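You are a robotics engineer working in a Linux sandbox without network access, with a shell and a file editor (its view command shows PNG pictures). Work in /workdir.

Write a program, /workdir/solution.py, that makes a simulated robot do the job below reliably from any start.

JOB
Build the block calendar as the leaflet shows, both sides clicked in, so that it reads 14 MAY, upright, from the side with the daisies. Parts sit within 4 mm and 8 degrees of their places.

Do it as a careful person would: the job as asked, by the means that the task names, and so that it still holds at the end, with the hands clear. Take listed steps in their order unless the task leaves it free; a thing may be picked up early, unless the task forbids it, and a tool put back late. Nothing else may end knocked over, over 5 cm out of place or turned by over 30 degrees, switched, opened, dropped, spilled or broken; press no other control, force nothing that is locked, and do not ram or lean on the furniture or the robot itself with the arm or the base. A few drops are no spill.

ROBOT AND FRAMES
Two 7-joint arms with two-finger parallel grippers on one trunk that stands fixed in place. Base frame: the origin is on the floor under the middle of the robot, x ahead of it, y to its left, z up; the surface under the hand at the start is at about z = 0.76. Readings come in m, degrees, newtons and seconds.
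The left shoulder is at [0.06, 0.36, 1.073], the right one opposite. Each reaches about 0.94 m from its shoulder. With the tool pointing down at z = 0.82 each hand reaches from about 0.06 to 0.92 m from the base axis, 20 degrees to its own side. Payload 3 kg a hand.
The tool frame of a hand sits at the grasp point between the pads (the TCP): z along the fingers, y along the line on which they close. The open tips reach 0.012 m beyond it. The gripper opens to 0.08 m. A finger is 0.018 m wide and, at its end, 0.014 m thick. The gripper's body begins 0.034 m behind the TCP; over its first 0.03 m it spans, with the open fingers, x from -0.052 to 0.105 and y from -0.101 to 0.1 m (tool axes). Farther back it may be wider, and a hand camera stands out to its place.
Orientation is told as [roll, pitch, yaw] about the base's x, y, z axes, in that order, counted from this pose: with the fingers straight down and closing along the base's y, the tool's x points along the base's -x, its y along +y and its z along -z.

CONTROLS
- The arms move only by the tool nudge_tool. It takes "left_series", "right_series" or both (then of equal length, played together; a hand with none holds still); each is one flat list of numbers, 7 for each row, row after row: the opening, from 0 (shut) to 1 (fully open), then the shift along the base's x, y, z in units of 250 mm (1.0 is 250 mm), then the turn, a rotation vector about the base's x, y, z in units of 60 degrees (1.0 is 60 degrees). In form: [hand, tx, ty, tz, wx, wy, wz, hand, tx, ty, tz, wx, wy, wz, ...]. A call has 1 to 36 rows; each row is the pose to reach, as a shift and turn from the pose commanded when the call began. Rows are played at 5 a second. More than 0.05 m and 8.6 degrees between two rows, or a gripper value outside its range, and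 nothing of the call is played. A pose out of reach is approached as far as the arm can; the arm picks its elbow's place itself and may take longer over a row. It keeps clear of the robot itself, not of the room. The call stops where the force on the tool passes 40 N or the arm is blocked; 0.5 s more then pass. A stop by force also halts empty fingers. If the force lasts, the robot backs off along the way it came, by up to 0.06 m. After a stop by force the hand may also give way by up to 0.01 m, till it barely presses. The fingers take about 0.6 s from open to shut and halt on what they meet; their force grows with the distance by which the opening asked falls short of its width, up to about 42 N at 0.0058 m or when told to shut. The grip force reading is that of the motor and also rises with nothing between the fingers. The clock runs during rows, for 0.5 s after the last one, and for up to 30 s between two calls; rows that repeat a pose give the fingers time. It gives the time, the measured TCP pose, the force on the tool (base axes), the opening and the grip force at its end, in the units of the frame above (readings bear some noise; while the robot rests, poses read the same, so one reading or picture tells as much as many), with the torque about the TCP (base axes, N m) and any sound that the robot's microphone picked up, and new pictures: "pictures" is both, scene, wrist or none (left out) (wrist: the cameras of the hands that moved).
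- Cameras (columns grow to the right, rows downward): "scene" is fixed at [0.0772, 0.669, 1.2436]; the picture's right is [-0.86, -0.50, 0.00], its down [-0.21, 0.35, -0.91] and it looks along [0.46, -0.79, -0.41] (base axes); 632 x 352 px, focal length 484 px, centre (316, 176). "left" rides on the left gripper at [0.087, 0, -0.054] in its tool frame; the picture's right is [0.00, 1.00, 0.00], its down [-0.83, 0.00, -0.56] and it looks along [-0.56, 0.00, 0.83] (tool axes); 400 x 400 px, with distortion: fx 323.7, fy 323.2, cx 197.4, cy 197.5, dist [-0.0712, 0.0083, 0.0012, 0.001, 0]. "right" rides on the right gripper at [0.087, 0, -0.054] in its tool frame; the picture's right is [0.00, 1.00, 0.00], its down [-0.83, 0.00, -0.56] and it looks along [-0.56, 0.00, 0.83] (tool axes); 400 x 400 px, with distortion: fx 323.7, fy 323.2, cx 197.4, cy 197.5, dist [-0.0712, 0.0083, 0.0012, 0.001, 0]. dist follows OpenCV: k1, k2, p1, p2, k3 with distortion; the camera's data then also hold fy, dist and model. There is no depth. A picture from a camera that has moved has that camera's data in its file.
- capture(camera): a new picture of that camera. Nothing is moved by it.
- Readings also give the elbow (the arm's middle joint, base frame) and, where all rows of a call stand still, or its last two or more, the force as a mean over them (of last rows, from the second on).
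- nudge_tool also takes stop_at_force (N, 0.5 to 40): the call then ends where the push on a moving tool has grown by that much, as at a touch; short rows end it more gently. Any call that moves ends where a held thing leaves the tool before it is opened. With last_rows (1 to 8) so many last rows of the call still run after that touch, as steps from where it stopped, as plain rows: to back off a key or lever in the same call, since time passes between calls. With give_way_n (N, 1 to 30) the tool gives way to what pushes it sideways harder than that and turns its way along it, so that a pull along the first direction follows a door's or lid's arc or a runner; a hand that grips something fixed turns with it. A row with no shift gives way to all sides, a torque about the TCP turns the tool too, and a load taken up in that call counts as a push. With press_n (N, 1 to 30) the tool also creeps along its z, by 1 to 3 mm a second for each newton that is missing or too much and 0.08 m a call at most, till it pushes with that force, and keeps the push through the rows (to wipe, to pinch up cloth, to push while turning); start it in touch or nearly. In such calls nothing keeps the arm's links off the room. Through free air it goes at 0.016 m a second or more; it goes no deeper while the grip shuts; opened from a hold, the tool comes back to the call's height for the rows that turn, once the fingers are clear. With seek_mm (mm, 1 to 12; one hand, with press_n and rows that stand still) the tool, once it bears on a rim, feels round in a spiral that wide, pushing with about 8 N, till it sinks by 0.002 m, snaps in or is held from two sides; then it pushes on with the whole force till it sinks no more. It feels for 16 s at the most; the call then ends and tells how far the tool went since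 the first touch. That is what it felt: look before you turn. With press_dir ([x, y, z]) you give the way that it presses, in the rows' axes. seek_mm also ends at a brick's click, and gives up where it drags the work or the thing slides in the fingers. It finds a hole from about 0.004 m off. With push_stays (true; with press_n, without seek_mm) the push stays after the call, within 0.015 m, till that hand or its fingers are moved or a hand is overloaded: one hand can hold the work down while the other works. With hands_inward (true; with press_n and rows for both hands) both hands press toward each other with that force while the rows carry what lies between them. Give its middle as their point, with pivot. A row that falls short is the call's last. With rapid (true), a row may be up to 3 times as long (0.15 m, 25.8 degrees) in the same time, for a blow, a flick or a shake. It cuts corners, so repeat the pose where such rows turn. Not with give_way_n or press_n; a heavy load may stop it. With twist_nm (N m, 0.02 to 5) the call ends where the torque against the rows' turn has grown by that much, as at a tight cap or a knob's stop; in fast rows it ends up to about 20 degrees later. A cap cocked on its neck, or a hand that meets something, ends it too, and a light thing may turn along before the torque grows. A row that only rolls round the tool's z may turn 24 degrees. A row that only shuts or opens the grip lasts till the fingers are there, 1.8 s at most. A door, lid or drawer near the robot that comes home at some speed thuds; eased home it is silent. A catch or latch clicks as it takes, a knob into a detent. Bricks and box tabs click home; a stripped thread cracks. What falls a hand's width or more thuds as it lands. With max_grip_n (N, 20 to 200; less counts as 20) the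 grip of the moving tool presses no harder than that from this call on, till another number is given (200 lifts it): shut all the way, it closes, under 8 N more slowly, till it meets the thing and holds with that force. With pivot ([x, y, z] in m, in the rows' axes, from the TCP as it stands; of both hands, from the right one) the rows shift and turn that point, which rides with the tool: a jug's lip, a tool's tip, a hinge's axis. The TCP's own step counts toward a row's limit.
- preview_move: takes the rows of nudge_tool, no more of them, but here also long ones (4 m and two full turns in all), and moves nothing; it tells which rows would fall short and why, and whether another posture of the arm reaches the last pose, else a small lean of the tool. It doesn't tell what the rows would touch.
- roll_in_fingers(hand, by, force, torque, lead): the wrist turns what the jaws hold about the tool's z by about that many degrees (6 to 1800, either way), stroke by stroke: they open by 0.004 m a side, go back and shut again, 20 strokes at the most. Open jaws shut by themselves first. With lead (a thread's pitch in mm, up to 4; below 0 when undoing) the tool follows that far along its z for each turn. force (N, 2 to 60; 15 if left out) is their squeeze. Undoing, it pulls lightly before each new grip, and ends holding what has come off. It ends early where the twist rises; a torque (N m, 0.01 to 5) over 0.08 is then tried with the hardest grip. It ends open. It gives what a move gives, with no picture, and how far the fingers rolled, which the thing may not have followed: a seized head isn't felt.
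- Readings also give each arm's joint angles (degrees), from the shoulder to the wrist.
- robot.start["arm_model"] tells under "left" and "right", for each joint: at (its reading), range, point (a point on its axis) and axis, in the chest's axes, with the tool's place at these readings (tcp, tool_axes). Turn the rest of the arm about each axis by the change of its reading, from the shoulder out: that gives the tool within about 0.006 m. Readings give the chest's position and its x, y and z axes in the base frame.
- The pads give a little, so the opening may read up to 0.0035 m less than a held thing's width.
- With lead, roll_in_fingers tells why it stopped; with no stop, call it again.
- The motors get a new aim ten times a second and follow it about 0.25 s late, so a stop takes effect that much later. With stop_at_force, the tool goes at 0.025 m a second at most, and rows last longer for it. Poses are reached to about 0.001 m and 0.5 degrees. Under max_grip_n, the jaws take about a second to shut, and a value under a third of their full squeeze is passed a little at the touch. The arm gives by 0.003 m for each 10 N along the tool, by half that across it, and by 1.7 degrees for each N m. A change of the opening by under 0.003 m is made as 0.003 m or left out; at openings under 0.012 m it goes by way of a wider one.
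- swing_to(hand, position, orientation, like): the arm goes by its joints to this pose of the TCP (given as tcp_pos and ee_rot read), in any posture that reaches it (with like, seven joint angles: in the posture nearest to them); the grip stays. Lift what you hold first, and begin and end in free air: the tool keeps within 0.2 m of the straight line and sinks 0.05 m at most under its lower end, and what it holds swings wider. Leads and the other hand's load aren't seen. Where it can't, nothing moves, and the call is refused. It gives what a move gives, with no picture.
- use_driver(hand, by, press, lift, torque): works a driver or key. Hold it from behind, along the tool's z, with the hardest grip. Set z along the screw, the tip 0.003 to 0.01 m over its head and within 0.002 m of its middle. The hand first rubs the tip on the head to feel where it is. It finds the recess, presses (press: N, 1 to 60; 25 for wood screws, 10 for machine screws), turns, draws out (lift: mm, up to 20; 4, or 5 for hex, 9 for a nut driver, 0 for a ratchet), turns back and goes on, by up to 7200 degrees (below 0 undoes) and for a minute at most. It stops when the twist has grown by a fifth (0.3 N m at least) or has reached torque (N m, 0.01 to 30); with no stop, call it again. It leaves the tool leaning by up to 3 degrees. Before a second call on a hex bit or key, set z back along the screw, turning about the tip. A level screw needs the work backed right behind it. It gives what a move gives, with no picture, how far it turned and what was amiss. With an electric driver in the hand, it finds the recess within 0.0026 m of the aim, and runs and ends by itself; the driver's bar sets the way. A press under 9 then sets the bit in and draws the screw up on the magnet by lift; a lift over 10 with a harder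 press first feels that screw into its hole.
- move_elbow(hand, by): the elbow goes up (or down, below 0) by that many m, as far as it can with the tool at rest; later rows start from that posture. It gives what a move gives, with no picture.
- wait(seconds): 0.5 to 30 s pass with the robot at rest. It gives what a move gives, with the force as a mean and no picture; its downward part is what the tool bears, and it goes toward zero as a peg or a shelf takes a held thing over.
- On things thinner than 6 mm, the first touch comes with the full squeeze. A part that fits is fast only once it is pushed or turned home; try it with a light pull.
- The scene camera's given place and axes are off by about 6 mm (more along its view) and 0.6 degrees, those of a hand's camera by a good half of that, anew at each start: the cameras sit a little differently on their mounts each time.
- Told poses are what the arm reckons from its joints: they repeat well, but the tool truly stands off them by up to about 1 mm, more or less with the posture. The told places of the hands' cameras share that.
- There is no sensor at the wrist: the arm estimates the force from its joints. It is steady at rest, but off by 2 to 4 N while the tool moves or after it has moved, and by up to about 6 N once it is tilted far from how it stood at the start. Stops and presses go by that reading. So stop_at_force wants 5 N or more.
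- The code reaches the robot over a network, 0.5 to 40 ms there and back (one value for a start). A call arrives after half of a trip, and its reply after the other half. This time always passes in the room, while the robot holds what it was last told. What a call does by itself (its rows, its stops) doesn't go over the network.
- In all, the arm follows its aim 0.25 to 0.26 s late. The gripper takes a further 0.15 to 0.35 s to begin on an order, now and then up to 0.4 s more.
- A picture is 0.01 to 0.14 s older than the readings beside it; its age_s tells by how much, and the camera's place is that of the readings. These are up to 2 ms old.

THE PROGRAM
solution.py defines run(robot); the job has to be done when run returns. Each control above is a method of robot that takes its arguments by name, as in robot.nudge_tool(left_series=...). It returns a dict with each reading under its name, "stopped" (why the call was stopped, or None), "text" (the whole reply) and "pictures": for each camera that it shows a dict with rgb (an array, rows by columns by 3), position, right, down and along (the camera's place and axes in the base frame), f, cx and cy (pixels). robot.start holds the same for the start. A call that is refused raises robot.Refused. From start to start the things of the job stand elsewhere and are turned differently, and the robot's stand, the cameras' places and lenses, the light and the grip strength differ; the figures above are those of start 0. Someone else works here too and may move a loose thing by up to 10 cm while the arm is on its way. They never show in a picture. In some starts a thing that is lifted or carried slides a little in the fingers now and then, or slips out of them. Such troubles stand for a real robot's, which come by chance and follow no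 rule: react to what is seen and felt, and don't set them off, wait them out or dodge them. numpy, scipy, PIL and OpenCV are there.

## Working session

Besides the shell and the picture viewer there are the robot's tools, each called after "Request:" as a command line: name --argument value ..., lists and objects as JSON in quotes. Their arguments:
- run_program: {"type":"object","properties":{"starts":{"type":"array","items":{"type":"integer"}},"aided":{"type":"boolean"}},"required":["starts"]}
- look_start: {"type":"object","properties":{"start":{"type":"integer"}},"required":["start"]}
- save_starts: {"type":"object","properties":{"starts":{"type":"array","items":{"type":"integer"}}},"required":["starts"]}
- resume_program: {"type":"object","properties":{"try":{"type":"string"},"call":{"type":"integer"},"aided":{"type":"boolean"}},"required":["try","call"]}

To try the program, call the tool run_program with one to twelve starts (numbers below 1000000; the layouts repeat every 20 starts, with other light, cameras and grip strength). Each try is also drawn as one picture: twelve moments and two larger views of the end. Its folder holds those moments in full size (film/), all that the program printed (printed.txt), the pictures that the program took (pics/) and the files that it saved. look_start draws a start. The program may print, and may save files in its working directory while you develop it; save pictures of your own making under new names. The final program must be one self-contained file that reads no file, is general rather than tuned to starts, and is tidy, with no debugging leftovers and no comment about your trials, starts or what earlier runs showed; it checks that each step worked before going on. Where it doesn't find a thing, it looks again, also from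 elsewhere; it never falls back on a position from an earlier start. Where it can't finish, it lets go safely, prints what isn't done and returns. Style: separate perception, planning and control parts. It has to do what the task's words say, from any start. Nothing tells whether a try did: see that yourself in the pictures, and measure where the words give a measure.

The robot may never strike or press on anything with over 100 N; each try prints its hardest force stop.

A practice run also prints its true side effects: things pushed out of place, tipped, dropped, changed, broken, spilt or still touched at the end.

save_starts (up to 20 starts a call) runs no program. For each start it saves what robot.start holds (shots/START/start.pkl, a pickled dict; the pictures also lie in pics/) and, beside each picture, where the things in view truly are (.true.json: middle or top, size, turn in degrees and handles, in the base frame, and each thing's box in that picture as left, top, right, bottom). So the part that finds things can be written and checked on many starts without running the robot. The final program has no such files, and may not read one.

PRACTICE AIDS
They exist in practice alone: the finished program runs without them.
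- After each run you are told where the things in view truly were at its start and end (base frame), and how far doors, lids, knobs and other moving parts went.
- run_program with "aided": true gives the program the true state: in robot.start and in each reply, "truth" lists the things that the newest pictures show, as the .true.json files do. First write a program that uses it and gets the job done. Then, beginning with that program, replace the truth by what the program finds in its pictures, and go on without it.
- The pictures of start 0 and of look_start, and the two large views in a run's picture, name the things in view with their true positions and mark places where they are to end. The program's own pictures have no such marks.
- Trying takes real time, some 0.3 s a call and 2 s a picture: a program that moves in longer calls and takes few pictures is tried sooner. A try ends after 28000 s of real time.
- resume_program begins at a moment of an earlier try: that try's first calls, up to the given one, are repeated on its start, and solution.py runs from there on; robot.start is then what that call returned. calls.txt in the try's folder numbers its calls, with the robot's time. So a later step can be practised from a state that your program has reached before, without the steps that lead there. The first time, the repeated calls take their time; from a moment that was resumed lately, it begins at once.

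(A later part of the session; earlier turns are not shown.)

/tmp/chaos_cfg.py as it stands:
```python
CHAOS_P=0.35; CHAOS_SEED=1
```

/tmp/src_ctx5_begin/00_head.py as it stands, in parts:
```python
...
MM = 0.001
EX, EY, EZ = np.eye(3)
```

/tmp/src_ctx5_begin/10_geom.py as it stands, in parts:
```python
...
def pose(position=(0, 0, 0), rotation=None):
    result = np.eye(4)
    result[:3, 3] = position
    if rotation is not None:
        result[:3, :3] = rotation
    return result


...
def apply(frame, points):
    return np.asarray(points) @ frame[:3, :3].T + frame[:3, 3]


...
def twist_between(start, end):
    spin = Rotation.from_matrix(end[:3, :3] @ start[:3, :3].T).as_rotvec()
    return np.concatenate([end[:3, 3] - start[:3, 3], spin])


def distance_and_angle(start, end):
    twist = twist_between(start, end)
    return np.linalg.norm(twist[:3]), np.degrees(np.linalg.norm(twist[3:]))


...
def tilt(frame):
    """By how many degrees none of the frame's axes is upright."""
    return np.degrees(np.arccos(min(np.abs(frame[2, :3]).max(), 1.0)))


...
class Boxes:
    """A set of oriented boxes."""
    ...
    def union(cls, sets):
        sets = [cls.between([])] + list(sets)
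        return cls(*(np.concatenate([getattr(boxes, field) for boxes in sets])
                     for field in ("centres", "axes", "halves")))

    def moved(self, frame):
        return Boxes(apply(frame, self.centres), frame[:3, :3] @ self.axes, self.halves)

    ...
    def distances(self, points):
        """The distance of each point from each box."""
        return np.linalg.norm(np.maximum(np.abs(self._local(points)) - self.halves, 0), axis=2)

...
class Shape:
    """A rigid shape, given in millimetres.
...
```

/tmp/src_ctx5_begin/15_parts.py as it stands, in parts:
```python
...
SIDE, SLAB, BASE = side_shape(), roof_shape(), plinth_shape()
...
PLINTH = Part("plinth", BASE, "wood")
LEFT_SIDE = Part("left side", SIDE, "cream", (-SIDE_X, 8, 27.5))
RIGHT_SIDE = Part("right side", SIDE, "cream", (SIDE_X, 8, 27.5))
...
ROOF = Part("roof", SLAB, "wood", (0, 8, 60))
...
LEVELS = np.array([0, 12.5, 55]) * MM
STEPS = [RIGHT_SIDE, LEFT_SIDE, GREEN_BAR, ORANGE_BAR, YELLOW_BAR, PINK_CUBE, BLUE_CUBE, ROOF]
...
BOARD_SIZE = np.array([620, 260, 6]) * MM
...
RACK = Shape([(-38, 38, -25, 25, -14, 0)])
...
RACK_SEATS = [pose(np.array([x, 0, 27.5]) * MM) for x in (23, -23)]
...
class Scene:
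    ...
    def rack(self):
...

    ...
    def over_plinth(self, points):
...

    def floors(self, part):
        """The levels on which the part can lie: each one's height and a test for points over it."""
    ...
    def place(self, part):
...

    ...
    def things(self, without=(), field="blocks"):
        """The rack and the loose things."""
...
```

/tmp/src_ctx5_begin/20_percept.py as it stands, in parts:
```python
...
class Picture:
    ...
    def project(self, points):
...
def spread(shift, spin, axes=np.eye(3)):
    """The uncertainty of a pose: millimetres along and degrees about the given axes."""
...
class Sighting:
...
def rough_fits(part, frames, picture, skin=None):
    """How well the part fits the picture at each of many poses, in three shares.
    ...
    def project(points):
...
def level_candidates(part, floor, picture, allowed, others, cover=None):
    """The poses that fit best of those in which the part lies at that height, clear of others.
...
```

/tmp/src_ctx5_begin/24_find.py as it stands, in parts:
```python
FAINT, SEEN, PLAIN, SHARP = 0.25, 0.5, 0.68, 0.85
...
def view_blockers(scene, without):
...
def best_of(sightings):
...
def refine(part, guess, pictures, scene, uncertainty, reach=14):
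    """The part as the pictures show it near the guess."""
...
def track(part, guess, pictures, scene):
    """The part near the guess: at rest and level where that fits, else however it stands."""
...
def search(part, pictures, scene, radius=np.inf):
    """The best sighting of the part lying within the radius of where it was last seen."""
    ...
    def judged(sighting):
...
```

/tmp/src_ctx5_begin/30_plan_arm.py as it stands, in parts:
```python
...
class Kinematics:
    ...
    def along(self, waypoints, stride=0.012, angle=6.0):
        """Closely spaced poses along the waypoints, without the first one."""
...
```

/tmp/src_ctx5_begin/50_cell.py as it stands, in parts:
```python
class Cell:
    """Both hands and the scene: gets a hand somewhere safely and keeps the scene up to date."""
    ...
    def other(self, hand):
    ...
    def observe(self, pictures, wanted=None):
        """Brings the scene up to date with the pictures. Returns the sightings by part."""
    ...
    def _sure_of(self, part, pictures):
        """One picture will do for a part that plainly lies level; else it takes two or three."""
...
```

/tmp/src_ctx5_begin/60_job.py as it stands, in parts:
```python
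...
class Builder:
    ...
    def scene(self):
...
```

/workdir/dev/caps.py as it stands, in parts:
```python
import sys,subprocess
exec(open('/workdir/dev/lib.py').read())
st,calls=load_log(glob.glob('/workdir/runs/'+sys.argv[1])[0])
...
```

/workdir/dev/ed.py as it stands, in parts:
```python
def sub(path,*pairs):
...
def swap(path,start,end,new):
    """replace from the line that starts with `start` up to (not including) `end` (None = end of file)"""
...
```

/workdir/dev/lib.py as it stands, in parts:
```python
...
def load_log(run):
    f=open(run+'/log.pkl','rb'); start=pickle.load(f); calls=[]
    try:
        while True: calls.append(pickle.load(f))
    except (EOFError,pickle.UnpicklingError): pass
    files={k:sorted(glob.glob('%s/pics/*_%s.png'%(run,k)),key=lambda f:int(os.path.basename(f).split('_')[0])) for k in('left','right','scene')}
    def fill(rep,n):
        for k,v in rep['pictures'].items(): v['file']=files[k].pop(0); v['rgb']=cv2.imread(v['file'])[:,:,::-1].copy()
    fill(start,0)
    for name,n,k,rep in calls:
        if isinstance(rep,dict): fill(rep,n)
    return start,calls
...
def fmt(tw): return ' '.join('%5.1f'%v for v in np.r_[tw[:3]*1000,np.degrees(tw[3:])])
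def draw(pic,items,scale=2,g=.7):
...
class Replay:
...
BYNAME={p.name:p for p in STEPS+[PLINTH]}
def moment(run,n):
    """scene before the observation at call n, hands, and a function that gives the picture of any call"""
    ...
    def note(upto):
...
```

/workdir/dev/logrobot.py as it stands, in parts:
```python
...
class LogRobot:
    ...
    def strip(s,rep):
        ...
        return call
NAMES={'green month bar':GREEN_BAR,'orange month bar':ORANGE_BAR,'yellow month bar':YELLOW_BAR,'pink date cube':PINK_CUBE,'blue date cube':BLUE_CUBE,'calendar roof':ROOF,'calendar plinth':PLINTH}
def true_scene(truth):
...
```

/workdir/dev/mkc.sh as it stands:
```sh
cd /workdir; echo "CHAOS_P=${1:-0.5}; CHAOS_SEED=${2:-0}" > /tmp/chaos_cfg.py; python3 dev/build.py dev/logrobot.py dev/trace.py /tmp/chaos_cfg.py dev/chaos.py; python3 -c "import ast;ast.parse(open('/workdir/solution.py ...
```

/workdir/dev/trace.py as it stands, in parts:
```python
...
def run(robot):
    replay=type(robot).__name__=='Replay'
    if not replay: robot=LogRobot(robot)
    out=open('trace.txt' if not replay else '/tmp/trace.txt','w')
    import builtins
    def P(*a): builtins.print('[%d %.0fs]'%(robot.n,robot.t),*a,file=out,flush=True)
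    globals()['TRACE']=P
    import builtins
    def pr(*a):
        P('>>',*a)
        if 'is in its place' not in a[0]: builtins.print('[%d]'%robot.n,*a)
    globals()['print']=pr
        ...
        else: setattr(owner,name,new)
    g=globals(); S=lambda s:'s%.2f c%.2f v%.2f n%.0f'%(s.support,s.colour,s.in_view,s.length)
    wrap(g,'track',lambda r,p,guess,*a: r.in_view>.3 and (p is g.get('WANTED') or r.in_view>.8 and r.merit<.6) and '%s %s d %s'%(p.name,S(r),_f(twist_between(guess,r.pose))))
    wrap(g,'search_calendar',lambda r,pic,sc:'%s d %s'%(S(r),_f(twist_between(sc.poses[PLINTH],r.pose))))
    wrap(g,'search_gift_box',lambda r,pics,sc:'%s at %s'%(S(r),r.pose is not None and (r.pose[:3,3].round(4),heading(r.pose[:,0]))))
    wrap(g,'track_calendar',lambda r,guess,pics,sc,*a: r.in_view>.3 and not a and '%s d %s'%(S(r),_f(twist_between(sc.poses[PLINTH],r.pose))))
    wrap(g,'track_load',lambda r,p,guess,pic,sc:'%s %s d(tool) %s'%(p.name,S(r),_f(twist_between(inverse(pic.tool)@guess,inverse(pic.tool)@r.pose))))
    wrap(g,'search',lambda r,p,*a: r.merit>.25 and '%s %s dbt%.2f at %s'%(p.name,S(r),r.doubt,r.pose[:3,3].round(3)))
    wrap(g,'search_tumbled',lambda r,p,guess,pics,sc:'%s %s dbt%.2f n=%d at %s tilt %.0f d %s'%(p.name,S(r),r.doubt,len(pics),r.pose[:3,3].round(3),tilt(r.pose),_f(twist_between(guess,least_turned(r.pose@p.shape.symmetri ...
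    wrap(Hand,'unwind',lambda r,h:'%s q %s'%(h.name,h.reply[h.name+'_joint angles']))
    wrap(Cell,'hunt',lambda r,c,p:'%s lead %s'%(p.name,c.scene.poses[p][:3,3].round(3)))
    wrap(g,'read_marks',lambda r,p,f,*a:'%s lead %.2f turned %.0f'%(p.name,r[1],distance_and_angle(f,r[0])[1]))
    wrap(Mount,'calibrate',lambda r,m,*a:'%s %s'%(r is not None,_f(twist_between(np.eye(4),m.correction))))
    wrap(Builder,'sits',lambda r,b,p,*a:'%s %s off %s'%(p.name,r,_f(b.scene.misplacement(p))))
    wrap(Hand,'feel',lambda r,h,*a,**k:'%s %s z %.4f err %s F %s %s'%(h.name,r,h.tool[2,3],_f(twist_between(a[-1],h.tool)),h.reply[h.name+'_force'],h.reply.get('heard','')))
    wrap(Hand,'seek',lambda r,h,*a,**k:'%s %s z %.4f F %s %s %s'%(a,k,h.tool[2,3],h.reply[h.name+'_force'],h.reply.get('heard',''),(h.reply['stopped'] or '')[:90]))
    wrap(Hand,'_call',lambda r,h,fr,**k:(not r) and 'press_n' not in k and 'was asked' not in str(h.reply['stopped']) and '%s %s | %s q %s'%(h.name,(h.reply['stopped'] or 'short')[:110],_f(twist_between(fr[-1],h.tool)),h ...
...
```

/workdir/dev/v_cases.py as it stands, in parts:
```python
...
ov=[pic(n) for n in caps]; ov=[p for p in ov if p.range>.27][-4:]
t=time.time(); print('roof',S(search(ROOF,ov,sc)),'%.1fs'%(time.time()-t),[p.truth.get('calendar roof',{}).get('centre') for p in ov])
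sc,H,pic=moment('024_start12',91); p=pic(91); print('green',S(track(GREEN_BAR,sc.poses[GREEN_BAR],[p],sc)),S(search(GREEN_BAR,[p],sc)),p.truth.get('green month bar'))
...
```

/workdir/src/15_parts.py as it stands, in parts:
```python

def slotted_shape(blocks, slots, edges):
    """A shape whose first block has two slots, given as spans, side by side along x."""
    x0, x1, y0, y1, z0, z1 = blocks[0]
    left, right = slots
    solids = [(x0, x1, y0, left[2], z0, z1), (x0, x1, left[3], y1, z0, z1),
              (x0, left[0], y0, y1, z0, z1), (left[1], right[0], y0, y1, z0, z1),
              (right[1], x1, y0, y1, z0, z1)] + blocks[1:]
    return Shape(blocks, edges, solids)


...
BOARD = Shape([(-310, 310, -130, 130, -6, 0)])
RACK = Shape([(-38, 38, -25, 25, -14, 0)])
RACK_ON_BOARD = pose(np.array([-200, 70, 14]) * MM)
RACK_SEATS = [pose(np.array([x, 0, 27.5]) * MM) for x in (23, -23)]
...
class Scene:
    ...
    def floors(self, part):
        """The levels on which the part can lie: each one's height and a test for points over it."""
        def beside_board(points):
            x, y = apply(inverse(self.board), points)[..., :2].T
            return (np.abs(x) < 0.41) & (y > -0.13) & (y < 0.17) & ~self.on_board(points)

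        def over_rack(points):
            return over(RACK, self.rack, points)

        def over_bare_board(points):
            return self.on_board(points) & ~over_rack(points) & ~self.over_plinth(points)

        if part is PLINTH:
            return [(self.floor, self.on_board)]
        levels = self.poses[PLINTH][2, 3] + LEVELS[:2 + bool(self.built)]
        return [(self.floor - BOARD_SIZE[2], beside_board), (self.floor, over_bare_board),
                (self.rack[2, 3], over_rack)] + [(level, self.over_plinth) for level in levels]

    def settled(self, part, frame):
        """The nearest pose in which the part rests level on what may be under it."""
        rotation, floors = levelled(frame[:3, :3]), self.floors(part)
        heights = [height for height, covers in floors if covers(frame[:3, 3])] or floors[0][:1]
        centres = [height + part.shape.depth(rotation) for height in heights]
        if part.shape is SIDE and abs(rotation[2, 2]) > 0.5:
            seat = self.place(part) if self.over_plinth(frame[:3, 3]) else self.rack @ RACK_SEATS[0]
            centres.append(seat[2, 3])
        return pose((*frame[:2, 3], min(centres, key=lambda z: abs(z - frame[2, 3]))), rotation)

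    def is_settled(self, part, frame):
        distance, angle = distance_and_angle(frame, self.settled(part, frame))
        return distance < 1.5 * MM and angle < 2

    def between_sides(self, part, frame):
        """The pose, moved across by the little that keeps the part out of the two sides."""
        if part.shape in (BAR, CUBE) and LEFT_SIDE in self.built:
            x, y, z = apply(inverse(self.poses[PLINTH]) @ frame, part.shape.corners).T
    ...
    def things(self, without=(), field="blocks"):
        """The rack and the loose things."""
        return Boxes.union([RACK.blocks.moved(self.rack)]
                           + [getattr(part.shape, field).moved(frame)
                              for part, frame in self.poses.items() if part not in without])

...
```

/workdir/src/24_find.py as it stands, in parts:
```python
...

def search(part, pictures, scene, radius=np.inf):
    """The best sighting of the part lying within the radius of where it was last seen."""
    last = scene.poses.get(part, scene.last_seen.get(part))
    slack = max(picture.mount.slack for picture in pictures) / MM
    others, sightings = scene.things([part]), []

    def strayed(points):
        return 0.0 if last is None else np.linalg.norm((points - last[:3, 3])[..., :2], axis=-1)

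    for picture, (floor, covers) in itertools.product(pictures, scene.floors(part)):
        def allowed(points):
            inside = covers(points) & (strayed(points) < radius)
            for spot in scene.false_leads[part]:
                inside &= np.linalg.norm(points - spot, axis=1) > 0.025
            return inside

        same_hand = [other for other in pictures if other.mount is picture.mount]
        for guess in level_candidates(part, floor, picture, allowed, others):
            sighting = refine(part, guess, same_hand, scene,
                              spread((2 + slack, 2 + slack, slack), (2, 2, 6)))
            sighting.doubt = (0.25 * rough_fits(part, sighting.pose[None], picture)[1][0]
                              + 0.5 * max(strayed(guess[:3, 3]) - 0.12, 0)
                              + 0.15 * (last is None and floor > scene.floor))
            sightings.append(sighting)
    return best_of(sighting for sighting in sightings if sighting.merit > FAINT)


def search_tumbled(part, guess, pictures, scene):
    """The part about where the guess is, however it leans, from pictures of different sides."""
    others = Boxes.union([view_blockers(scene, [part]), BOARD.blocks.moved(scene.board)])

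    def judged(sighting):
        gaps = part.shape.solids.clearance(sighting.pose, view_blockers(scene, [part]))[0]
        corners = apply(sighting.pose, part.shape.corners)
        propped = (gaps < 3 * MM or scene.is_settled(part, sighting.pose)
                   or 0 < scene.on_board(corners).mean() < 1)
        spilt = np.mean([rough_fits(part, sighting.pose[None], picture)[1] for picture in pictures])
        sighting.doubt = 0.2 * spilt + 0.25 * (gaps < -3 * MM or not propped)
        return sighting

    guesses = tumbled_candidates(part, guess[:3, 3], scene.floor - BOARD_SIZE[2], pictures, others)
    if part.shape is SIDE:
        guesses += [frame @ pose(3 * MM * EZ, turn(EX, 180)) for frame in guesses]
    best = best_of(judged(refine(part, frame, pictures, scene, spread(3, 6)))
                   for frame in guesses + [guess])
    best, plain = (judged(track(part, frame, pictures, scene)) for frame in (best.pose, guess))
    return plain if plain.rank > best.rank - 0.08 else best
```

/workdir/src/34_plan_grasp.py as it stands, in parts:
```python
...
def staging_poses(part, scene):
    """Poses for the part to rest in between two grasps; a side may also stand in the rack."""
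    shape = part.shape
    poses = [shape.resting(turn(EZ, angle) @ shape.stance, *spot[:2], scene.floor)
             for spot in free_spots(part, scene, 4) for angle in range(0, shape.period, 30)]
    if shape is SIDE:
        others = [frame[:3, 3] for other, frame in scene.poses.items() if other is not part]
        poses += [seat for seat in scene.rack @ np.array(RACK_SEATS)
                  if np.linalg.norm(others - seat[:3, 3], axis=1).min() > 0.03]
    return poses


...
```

```bash
cd /workdir; cat > /tmp/e11.py <<'E'
exec(open('/workdir/dev/ed.py').read())
sub('15_',
'''RACK = Shape([(-38, 38, -25, 25, -14, 0)])
''','''RACK = slotted_shape([(-38, 38, -25, 25, -14, 0)],
                     [(x - 4.4, x + 4.4, -12.35, 12.35, -10.5, 0) for x in (-23, 23)])
''',
'def slotted_shape(blocks, slots, edges):','def slotted_shape(blocks, slots, edges=None):',
'''        return Boxes.union([RACK.blocks.moved(self.rack)]
''','''        return Boxes.union([getattr(RACK, field).moved(self.rack)]
''',
'''        levels = self.poses[PLINTH][2, 3] + LEVELS[:2 + bool(self.built)]
        return [(self.floor - BOARD_SIZE[2], beside_board), (self.floor, over_bare_board),
                (self.rack[2, 3], over_rack)] + [(level, self.over_plinth) for level in levels]
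''','''        levels = self.poses[PLINTH][2, 3] + LEVELS[:2 + bool(self.built)]
        return ([(self.floor - BOARD_SIZE[2], beside_board), (self.floor, over_bare_board),
                 (self.rack[2, 3], over_rack)] + [(level, self.over_plinth) for level in levels]
                + [self.top_of(other) for other in STEPS
                   if other is not part and other in self.poses and other not in self.built])

    def top_of(self, part):
        """The height of the part's top and a test for points over it."""
        frame = self.poses[part]
        height, blocks = apply(frame, part.shape.corners)[:, 2].max(), part.shape.blocks.moved(frame)
        return height, lambda points: blocks.distances(
            np.atleast_2d(points) * (1, 1, 0) + height * EZ).min(1) < 3 * MM

    def sockets(self, part):
        """The poses in which a side sits in a free slot, or the roof on the sides' tabs."""
        if part.shape is not SIDE:
            return [self.place(ROOF)] if part is ROOF and LEFT_SIDE in self.built else []
        slots = [*self.rack @ np.array(RACK_SEATS), self.place(LEFT_SIDE), self.place(RIGHT_SIDE)]
        twin = self.poses.get(LEFT_SIDE if part is RIGHT_SIDE else RIGHT_SIDE)
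        return [slot for slot in slots if twin is None or distance_and_angle(slot, twin)[0] > 0.02]
''',
'''        if part.shape is SIDE and abs(rotation[2, 2]) > 0.5:
            seat = self.place(part) if self.over_plinth(frame[:3, 3]) else self.rack @ RACK_SEATS[0]
            centres.append(seat[2, 3])
''','''        if part.shape is SIDE and rotation[2, 2] > 0.5:
            centres = [slot[2, 3] for slot in self.sockets(part)
                       if np.linalg.norm((slot - frame)[:2, 3]) < 8 * MM] or centres
''')
sub('34_','''    if shape is SIDE:
        others = [frame[:3, 3] for other, frame in scene.poses.items() if other is not part]
        poses += [seat for seat in scene.rack @ np.array(RACK_SEATS)
                  if np.linalg.norm(others - seat[:3, 3], axis=1).min() > 0.03]
    return poses
''','''    if shape is SIDE:
        others = [frame[:3, 3] for other, frame in scene.poses.items() if other is not part]
        poses += [seat for seat in scene.rack @ np.array(RACK_SEATS)
                  if np.linalg.norm(others - seat[:3, 3], axis=1).min() > 0.03]
    return poses
''')
swap('24_','def search(part, pictures','def search_tumbled','''def search(part, pictures, scene, radius=np.inf):
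    """The best sighting of the part resting within the radius of where it was last seen."""
    last = scene.poses.get(part, scene.last_seen.get(part))
    slack = max(picture.mount.slack for picture in pictures) / MM
    others, sightings = scene.things([part]), []

    def strayed(points):
        return 0.0 if last is None else np.linalg.norm((points - last[:3, 3])[..., :2], axis=-1)

    def allowed(covers, points):
        inside = covers(points) & (strayed(points) < radius)
        for spot in scene.false_leads[part]:
            inside &= np.linalg.norm(points - spot, axis=1) > 0.025
        return inside

    for picture in pictures:
        same_hand = [other for other in pictures if other.mount is picture.mount]
        guesses = [(socket, 0.0) for socket in scene.sockets(part)]
        for floor, covers in scene.floors(part):
            odd = floor > scene.floor and (last is None or not scene.over_plinth(last[:3, 3]))
            guesses += [(guess, 0.12 * odd) for guess in level_candidates(
                part, floor, picture, functools.partial(allowed, covers), others)]
        for guess, doubt in guesses:
            sighting = refine(part, guess, same_hand, scene,
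                              spread((2 + slack, 2 + slack, slack), (2, 2, 6)))
            sighting.doubt = (doubt + 0.25 * rough_fits(part, sighting.pose[None], picture)[1][0]
                              + 0.5 * max(strayed(guess[:3, 3]) - 0.12, 0))
            sightings.append(sighting)
    return best_of(sighting for sighting in sightings if sighting.merit > FAINT)


''')
sub('24_','''    best = best_of(judged(refine(part, frame, pictures, scene, spread(3, 6)))
                   for frame in guesses + [guess])''','''    best = best_of(judged(refine(part, frame, pictures, scene, spread(3, 6)))
                   for frame in guesses + [guess] + scene.sockets(part))''')
E
python3 /tmp/e11.py
cat > dev/v_mom.py <<'E'
"""v_mom.py RUN PART call…: what observe/_sure_of make of these pictures from the logged scene"""
exec(open('/workdir/dev/lib.py').read())
run,name=sys.argv[1:3]; part=BYNAME[name.replace('_',' ')]; cs=[int(a) for a in sys.argv[3:]]
sc,H,pic=moment(run,cs[0]); cell=Cell.__new__(Cell); cell.hands=H; cell.scene=sc; cell.calendar_strayed=False
for h in H: h.load=None
pics=[]
for c in cs:
    t=time.time(); p=pic(c)
    if part not in sc.poses:
        s=cell.observe([p],part).get(part) or search(part,[p],sc); ok='hunt %.2f'%s.merit
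        if s.merit>FAINT: sc.note(part,s.pose)
        pics=[]
    else: pics.append(p); ok=cell._sure_of(part,pics)
    tr=[(v['centre']) for k,v in p.truth.items() if name.split('_')[0] in k or 'side' in k and 'side' in name]
    print(c,ok,sc.poses[part][:3,3].round(4) if part in sc.poses else None,'tilt %.0f'%tilt(sc.poses[part]) if part in sc.poses else '',tr,'%.1fs'%(time.time()-t))
E
python3 dev/v_mom.py 028_start11 left_side 83 85 87; python3 dev/v_mom.py 028_start17 left_side 83 85 87;  python3 dev/v_mom.py 028_start5 pink_cube 339 340 342 351 354
```

```text
83 True [0.616 0.184 0.807] tilt 0 [[0.586, -0.083, 0.811]] 0.1s
85 True [0.616 0.184 0.807] tilt 0 [[0.586, -0.083, 0.811]] 0.1s
83 False [0.615 0.333 0.807] tilt 0 [[0.585, 0.067, 0.811]] 0.7s
85 False [0.615 0.334 0.807] tilt 0 [[0.585, 0.067, 0.811]] 1.4s
339 False None  [[0.656, 0.269, 0.823]] 0.2s
340 hunt 0.00 None  [[0.656, 0.269, 0.823]] 0.2s
342 hunt 1.00 [0.657 0.269 0.822] tilt 0 [[0.656, 0.269, 0.823]] 0.3s
351 True [0.656 0.269 0.822] tilt 0 [[0.656, 0.269, 0.823]] 0.2s
354 True [0.657 0.269 0.822] tilt 0 [[0.656, 0.269, 0.823]] 0.2sTraceback (most recent call last):
  File "/workdir/dev/v_mom.py", line 13, in <module>
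    else: pics.append(p); ok=cell._sure_of(part,pics)
                             ~~~~~~~~~~~~~^^^^^^^^^^^
  File "/workdir/src/50_cell.py", line 216, in _sure_of
    sighting = self.observe(pictures[-1:], part).get(part)
               ~~~~~~~~~~~~^^^^^^^^^^^^^^^^^^^^^
  File "/workdir/src/50_cell.py", line 151, in observe
    sighting = self._follow(part, pictures, part is wanted)
  File "/workdir/src/50_cell.py", line 162, in _follow
    found = search(part, pictures, scene, 0.13 if known and not wanted else np.inf)
  File "/workdir/src/24_find.py", line 122, in search
    guesses += [(guess, 0.12 * odd) for guess in level_candidates(
                                                 ~~~~~~~~~~~~~~~~^
        part, floor, picture, functools.partial(allowed, covers), others)]
        ^^^^^^^^^^^^^^^^^^^^^^^^^^^^^^^^^^^^^^^^^^^^^^^^^^^^^^^^^^^^^^^^^
  File "/workdir/src/20_percept.py", line 323, in level_candidates
    cells = np.unique(np.round(centres[allowed(centres), :2] / pitch), axis=0)
                                       ~~~~~~~^^^^^^^^^
  File "/workdir/src/24_find.py", line 112, in allowed
    inside = covers(points) & (strayed(points) < radius)
             ~~~~~~^^^^^^^^
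  File "/workdir/src/15_parts.py", line 185, in <lambda>
    return height, lambda points: blocks.distances(
                                  ~~~~~~~~~~~~~~~~^
        np.atleast_2d(points) * (1, 1, 0) + height * EZ).min(1) < 3 * MM
        ^^^^^^^^^^^^^^^^^^^^^^^^^^^^^^^^^^^^^^^^^^^^^^^^
  File "/workdir/src/10_geom.py", line 128, in distances
    return np.linalg.norm(np.maximum(np.abs(self._local(points)) - self.halves, 0), axis=2)
                                            ~~~~~~~~~~~^^^^^^^^
  File "/workdir/src/10_geom.py", line 123, in _local
    along = (points @ self.axes.transpose(1, 0, 2).reshape(3, -1)).reshape(len(points), -1, 3)
ValueError: cannot reshape array of size 0 into shape (0,newaxis,3)
Traceback (most recent call last):
  File "/workdir/dev/v_mom.py", line 13, in <module>
    else: pics.append(p); ok=cell._sure_of(part,pics)
                             ~~~~~~~~~~~~~^^^^^^^^^^^
  File "/workdir/src/50_cell.py", line 216, in _sure_of
    sighting = self.observe(pictures[-1:], part).get(part)
               ~~~~~~~~~~~~^^^^^^^^^^^^^^^^^^^^^
  File "/workdir/src/50_cell.py", line 151, in observe
    sighting = self._follow(part, pictures, part is wanted)
  File "/workdir/src/50_cell.py", line 162, in _follow
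    found = search(part, pictures, scene, 0.13 if known and not wanted else np.inf)
  File "/workdir/src/24_find.py", line 122, in search
    guesses += [(guess, 0.12 * odd) for guess in level_candidates(
                                                 ~~~~~~~~~~~~~~~~^
  File "/workdir/src/20_percept.py", line 323, in level_candidates
    cells = np.unique(np.round(centres[allowed(centres), :2] / pitch), axis=0)
                                       ~~~~~~~^^^^^^^^^
  File "/workdir/src/24_find.py", line 112, in allowed
    inside = covers(points) & (strayed(points) < radius)
             ~~~~~~^^^^^^^^
  File "/workdir/src/15_parts.py", line 185, in <lambda>
    return height, lambda points: blocks.distances(
                                  ~~~~~~~~~~~~~~~~^
  File "/workdir/src/10_geom.py", line 128, in distances
    return np.linalg.norm(np.maximum(np.abs(self._local(points)) - self.halves, 0), axis=2)
                                            ~~~~~~~~~~~^^^^^^^^
  File "/workdir/src/10_geom.py", line 123, in _local
    along = (points @ self.axes.transpose(1, 0, 2).reshape(3, -1)).reshape(len(points), -1, 3)
ValueError: cannot reshape array of size 0 into shape (0,newaxis,3)
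```

```bash
cd /workdir; cat > /tmp/e12.py <<'E'
exec(open('/workdir/dev/ed.py').read())
sub('10_','''        along = (points @ self.axes.transpose(1, 0, 2).reshape(3, -1)).reshape(len(points), -1, 3)
        return along - np.einsum("ki,kij->kj", self.centres, self.axes)
''','''        along = points @ self.axes.transpose(1, 0, 2).reshape(3, -1)
        return (along.reshape(len(points), *self.centres.shape)
                - np.einsum("ki,kij->kj", self.centres, self.axes))
''')
E
python3 /tmp/e12.py; python3 dev/v_mom.py 028_start17 left_side 83 85 87; cat > /tmp/c2.py <<'E'
exec(open('/workdir/dev/lib.py').read())
sc,H,pic=moment('028_start17',83); ims=[]
for c in (83,85,87):
    p=pic(c); s=track(LEFT_SIDE,sc.rack@RACK_SEATS[1],[p],sc); print(s.support,s.colour,s.in_view,s.length,fmt(twist_between(sc.rack@RACK_SEATS[1],s.pose)))
    s2=refine(LEFT_SIDE,sc.rack@RACK_SEATS[1],[p],sc,spread(3,6)); print(s2.support,s2.colour,fmt(twist_between(sc.rack@RACK_SEATS[1],s2.pose)))
    im=draw(p,[(SIDE,s.pose,view_blockers(sc,[LEFT_SIDE]))],2,.5); u=(p.project(s.pose[:3,3])*2).astype(int).clip(200,600); ims.append(im[u[1]-200:u[1]+200,u[0]-200:u[0]+200])
cv2.imwrite('dev/m.png',np.hstack(ims)[:,:,::-1])
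E
python3 /tmp/c2.py
```

```text
83 False [0.615 0.333 0.807] tilt 0 [[0.585, 0.067, 0.811]] 0.7s
85 False [0.615 0.334 0.807] tilt 0 [[0.585, 0.067, 0.811]] 1.4s
87 True [0.615 0.333 0.806] tilt 0 [[0.585, 0.067, 0.811]] 1.2s
0.9286799225266158 0.928065218538514 0.9744897959183674 26.602171424810166  -0.5   0.6  -0.0  -0.1  -0.1   0.3
0.9228949167306981 0.9279771409733757  -0.2   0.7  -0.4  -0.2  -0.1   0.2
0.9482691067544923 0.4593614388485344 1.0 37.027815482661325  -0.5   0.9  -0.2  -0.1   0.0  -0.3
0.9473200964490343 0.45868193312567107   0.1   0.6  -0.7  -0.4  -0.4   0.1
0.961977636745207 0.5441151695682648 0.9591836734693877 37.480891715067784  -0.3   0.8  -0.3  -0.1  -0.0   0.3
0.9823045310948907 0.5440250754039339  -0.5   0.6  -0.9  -0.0  -0.2   0.0
```

View /workdir/dev/m.png

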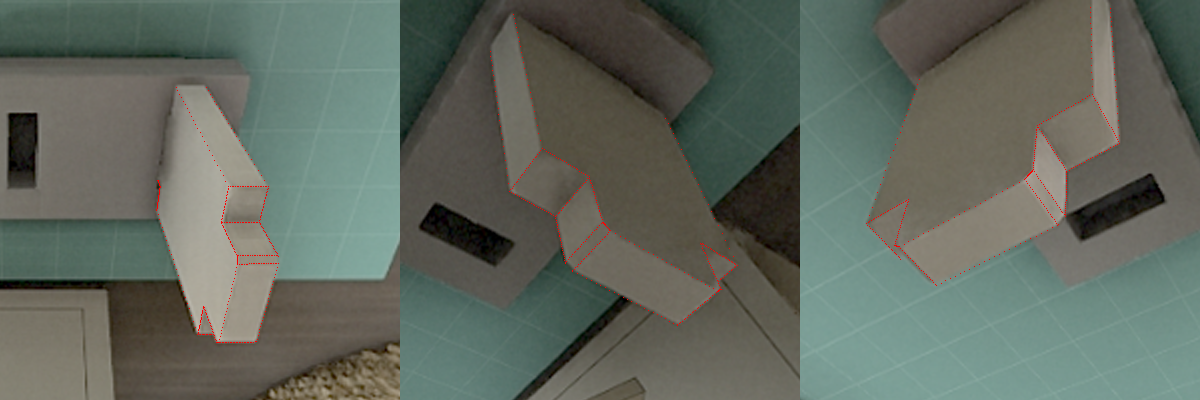

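```bash
cd /workdir; python3 dev/tr.py 028_start5 322 337 -a | cut -c1-150; python3 - <<'E'
exec(open('/workdir/dev/lib.py').read())
st,calls=load_log('/workdir/runs/028_start5')
for name,n,k,rep in calls:
    if 330<=n<=337 and isinstance(rep,dict): print(n,name,{a:(len(v)//7,v[0]) for a,v in k.items() if 'series' in a},rep.get('left_tcp_pos'),rep.get('left_finger_gap'),rep.get('stopped'),rep.get('heard'))
E
```

```text
[322] track pink cube s1.00 c0.97 v1.00 n17 d 0.5 -0.3 -0.1 -0.1 -0.0 0.4
[322] read_marks pink cube lead 0.05 turned 0
[324] track_calendar s1.00 c0.67 v0.48 n29 d 0.4 0.1 0.2 -0.0 0.1 0.2
[324] track pink cube s0.83 c0.95 v1.00 n36 d -0.0 -0.1 0.3 -0.0 0.1 -0.0
[324] search pink cube s0.94 c0.94 v1.00 n31 dbt0.02 at [0.648 0.418 0.785]
[324] read_marks pink cube lead 0.70 turned 0
[324] sits pink cube False off -284.0 -100.7 -27.9 -0.1 0.1 78.2
[324] TRANSFER pink cube left w38 [ 0.  0. 11.] [0.649 0.417 0.796] yaw -12 tilt 8 -> [0.747 0.133 0.824] yaw -90 tilt 8 True
[326] track pink cube s0.96 c0.96 v1.00 n28 d -0.0 0.2 0.1 0.0 -0.2 0.2
[326] read_marks pink cube lead 0.84 turned 0
[329] feel left False z 0.7957 err 0.1 -0.2 -0.1 -0.2 0.1 -0.0 F [-0.9, -0.2, 0.4]
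[331] set_gap left 38.0 25N q [  0.  35.  -5. 111.   2.  42. -18.]
[336] set_gap left 0.0 19N q [ 14.  42.   8.  78. -14.  64. -63.]
[336] CHAOS dropped pink cube travel [0.747 0.136 0.927]
[336] >> Trying again: the pink cube slipped out of the fingers.
330 nudge_tool {'left_series': (1, 0.0)} [0.6487, 0.4173, 0.7958] 0.038 None None
331 nudge_tool {'left_series': (2, 0.0)} [0.6487, 0.4173, 0.7958] 0.038 None None
332 nudge_tool {'left_series': (8, 0.0)} [0.6484, 0.4171, 0.8356] 0.038 None None
333 nudge_tool {'left_series': (18, 0.0)} [0.7214, 0.2064, 0.927] 0.038 None None
334 nudge_tool {'left_series': (4, 0.625)} [0.7468, 0.1356, 0.9272] 0.0499 None None
335 nudge_tool {'left_series': (1, 0.0)} [0.7466, 0.1357, 0.9269] 0.0 None None
336 nudge_tool {'left_series': (2, 0.0)} [0.7466, 0.1357, 0.9269] 0.0 None None
337 nudge_tool {'left_series': (1, 1.0)} [0.7466, 0.1358, 0.9269] 0.0798 None None
```

```bash
cd /workdir; ls runs/028_start5 | head -20; ls runs/028_start5/film | head -30; tail -5 runs/028_start5/calls.txt; cat runs/028_start5/printed.txt | tail -3; sed -n 28,80p dev/trace.py | cut -c1-200; cat dev/build.py
```

```text
calls.txt
film
film.png
log.pkl
pics
printed.txt
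scenes.pkl
solution.py
trace.txt
00_0s.png
01_57s.png
02_110s.png
03_161s.png
04_256s.png
05_411s.png
06_637s.png
07_825s.png
08_1024s.png
09_1201s.png
10_1481s.png
11_1810s.png
884 1801.3 s nudge_tool
885 1801.4 s capture
886 1805.5 s nudge_tool
887 1805.5 s capture
888 1809.6 s nudge_tool
[830] Trying again: the blue cube slipped out of the fingers.
[864] Trying again: the roof slipped out of the fingers.
[887] The calendar is built and reads 14 MAY.
    wrap(g,'track_load',lambda r,p,guess,pic,sc:'%s %s d(tool) %s'%(p.name,S(r),_f(twist_between(inverse(pic.tool)@guess,inverse(pic.tool)@r.pose))))
    wrap(g,'search',lambda r,p,*a: r.merit>.25 and '%s %s dbt%.2f at %s'%(p.name,S(r),r.doubt,r.pose[:3,3].round(3)))
    wrap(g,'search_tumbled',lambda r,p,guess,pics,sc:'%s %s dbt%.2f n=%d at %s tilt %.0f d %s'%(p.name,S(r),r.doubt,len(pics),r.pose[:3,3].round(3),tilt(r.pose),_f(twist_between(guess,least_turned(r.p
    wrap(Hand,'unwind',lambda r,h:'%s q %s'%(h.name,h.reply[h.name+'_joint angles']))
    wrap(Cell,'hunt',lambda r,c,p:'%s lead %s'%(p.name,c.scene.poses[p][:3,3].round(3)))
    wrap(g,'read_marks',lambda r,p,f,*a:'%s lead %.2f turned %.0f'%(p.name,r[1],distance_and_angle(f,r[0])[1]))
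    wrap(Mount,'calibrate',lambda r,m,*a:'%s %s'%(r is not None,_f(twist_between(np.eye(4),m.correction))))
    wrap(Builder,'sits',lambda r,b,p,*a:'%s %s off %s'%(p.name,r,_f(b.scene.misplacement(p))))
    wrap(Hand,'feel',lambda r,h,*a,**k:'%s %s z %.4f err %s F %s %s'%(h.name,r,h.tool[2,3],_f(twist_between(a[-1],h.tool)),h.reply[h.name+'_force'],h.reply.get('heard','')))
    wrap(Hand,'seek',lambda r,h,*a,**k:'%s %s z %.4f F %s %s %s'%(a,k,h.tool[2,3],h.reply[h.name+'_force'],h.reply.get('heard',''),(h.reply['stopped'] or '')[:90]))
    wrap(Hand,'_call',lambda r,h,fr,**k:(not r) and 'press_n' not in k and 'was asked' not in str(h.reply['stopped']) and '%s %s | %s q %s'%(h.name,(h.reply['stopped'] or 'short')[:110],_f(twist_betwe
    wrap(Hand,'set_gap',lambda r,h,gap: gap==0 and '%s %.1f %.0fN q %s'%(h.name,h.gap*1000,h.reply[h.name+'_grasp_force'],np.round(h.reply[h.name+'_joint angles'])))
    oldo=Cell.observe
    snaps=open('scenes.pkl' if not replay else '/tmp/scenes.pkl','wb')
    def observe(c,pics,wanted=None):
        sc=c.scene; _pickle.dump((robot.n,sc.board,{p.name:f for p,f in sc.poses.items()},[p.name for p in sc.built],[p.name for p in sc.read],[h.mount.correction for h in c.hands],sc.gift_box,[h.load
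        g['WANTED']=wanted; return oldo(c,pics,wanted)
    Cell.observe=observe
    wrap(Builder,'looks_right',lambda r,b,p,pics: '%s %s %s'%(p.name,r,[round(mark_evidence(p.shape,b.scene.poses[p],m,q,view_blockers(b.scene,[p])),2) for m in p.marks[:1] for q in pics]))
    old=Builder.transfer
    def transfer(b,part,options):
        if options:
            t=options[0]; d=lambda T:'%s yaw %.0f tilt %.0f'%(T[:3,3].round(3),np.degrees(tool_yaw(T)),np.degrees(np.arccos(-T[2,2])))
            P('TRANSFER',part.name,t.hand.name,'w%.0f'%(t.width*1000),(t.grasp[:3,3]*1000).round(0),d(b.scene.poses[part]@t.grasp),'->',d(t.target@t.grasp),t.final)
        return old(b,part,options)
    Builder.transfer=transfer
    oldi=Builder.__init__
    def init(b,r): oldi(b,r); g['BUILDER']=b
    Builder.__init__=init
    _run(robot)
#!/usr/bin/env python3
"""build.py [extra dev files...] : concatenates src/*.py (+ extras) into solution.py"""
import sys,glob
def source(extras=()):
    return ''.join(open(f).read() for f in sorted(glob.glob('/workdir/src/*.py')))+''.join('\n\n'+open(f).read() for f in extras)
if __name__=='__main__':
    open('/workdir/solution.py','w').write(source(sys.argv[1:]))
```

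```bash
cd /workdir; python3 - <<'E'
exec(open('/workdir/dev/ed.py').read())
sub('dev/trace.py',"if 'is in its place' not in a[0]: builtins","if 'is in its place' not in a[0] and 'Trying' not in a[0]: builtins")
E
cat > dev/sum.py <<'E'
"""sum.py GLOB: setbacks and the end state (from the truth of the last pictures)"""
import sys,glob,re,pickle,os,itertools,numpy as np
for run in sorted(glob.glob('/workdir/runs/'+sys.argv[1]),key=os.path.getmtime):
    ev=[]
    for l in open(run+'/trace.txt'):
        n=int(re.match(r'\[(\d+)',l)[1])
        if 'CHAOS' in l: ev.append((n,'*'))
        elif '>>' in l and 'is in its' not in l and 'reads 14' not in l:
            t=l.split('>> ')[1].strip().replace('Trying again: ','').replace('the ','').replace(' slipped out of fingers',' slip').rstrip('.')
            ev.append((n,t))
    txt=''
    for t,g in itertools.groupby(ev,key=lambda e:e[1]):
        g=list(g); txt+='*' if t=='*' else '%d %s%s; '%(g[0][0],t,' x%d'%len(g) if len(g)>1 else '')
    f=open(run+'/log.pkl','rb'); pickle.load(f); tr={}; last=0
    try:
        while True:
            name,n,k,rep=pickle.load(f); last=n
            if name=='capture' and isinstance(rep,dict):
                for t in rep.get('truth',[]): tr[t['name'] if 'side' not in t['name'] else (t['name'],n,t['centre'][1])]=(n,t)
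    except EOFError: pass
    out=''
    if 'calendar plinth' in tr:
        n0,p=tr['calendar plinth']; yaw=p.get('turn',p.get('yaw_deg',p.get('yaw'))); a=np.radians(yaw); R=np.array([[np.cos(a),-np.sin(a),0],[np.sin(a),np.cos(a),0],[0,0,1]])
        for nm,pl in (('yellow month bar',(0,-4.3,8.25)),('pink date cube',(-19.4,8,33.5)),('blue date cube',(19.4,8,33.5)),('calendar roof',(0,8,62))):
            if nm in tr:
                n,t=tr[nm]; d=R.T@(np.array(t['centre'])-p['centre'])*1000-pl; y=t.get('turn',t.get('yaw_deg',t.get('yaw')))
                per=180 if 'roof' in nm else 360; dy=(y-yaw+per/2)%per-per/2
                out+=' %s %.1f/%.0f%s'%(nm.split()[0][:4],np.linalg.norm(d),dy,'' if n>last-8 else '(old)')
    print(os.path.basename(run),last,'|',out,'|',txt)
E
python3 - <<'E'
import json,glob
print(json.load(open(glob.glob('/workdir/shots/0/pics/*scene*.true.json')[0]))['things'][0])
E
python3 dev/sum.py '028*'
```

```text
{'name': 'green month bar', 'centre': [0.471, -0.348, 0.772], 'size': [0.076, 0.012, 0.012], 'yaw': -19.0, 'tilt': 0, 'foot_top_z': [0.766, 0.778], 'box': [371, 165, 398, 180]}
028_start7 313 |  yell 1.1/0 pink 0.8/0 blue 2.5/0 cale 0.0/0 | *78 left side slip; *147 orange bar slip x2; *206 yellow bar slip; 266 blue cube isn't where it was; *282 blue cube slip; 
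028_start11 394 |  yell 0.4/0 pink 0.8/0 blue 2.1/0 cale 0.9/0 | 80 left side slip; 101 left side isn't seen well enough x2; 155 there is no way to move left side; 179 left side isn't seen well enough; 324 pink cube slip; 
028_start17 428 |  yell 0.4/0 pink 1.8/-1 blue 1.3/0 cale 0.7/1 | *80 left side slip; 111 left side isn't seen well enough; 158 there is no way to move left side x3; 186 left side isn't seen well enough; *249 green bar slip; *297 orange bar slip; 
028_start5 888 |  yell 1.1/0 pink 0.8/0 blue 1.5/0 cale 0.0/0 | *59 right side slip; 72 left hand has no clear way; 131 left side slip; 191 green bar slip x2; 286 yellow bar slip; *336 pink cube slip; 367 pink cube isn't seen well enough x9; 723 pink cube isn't in sight; *830 blue cube slip; *864 roof slip; 
```

```bash
cd /workdir; sh dev/mkc.sh 0.5 2
```

```text
(no output)
```

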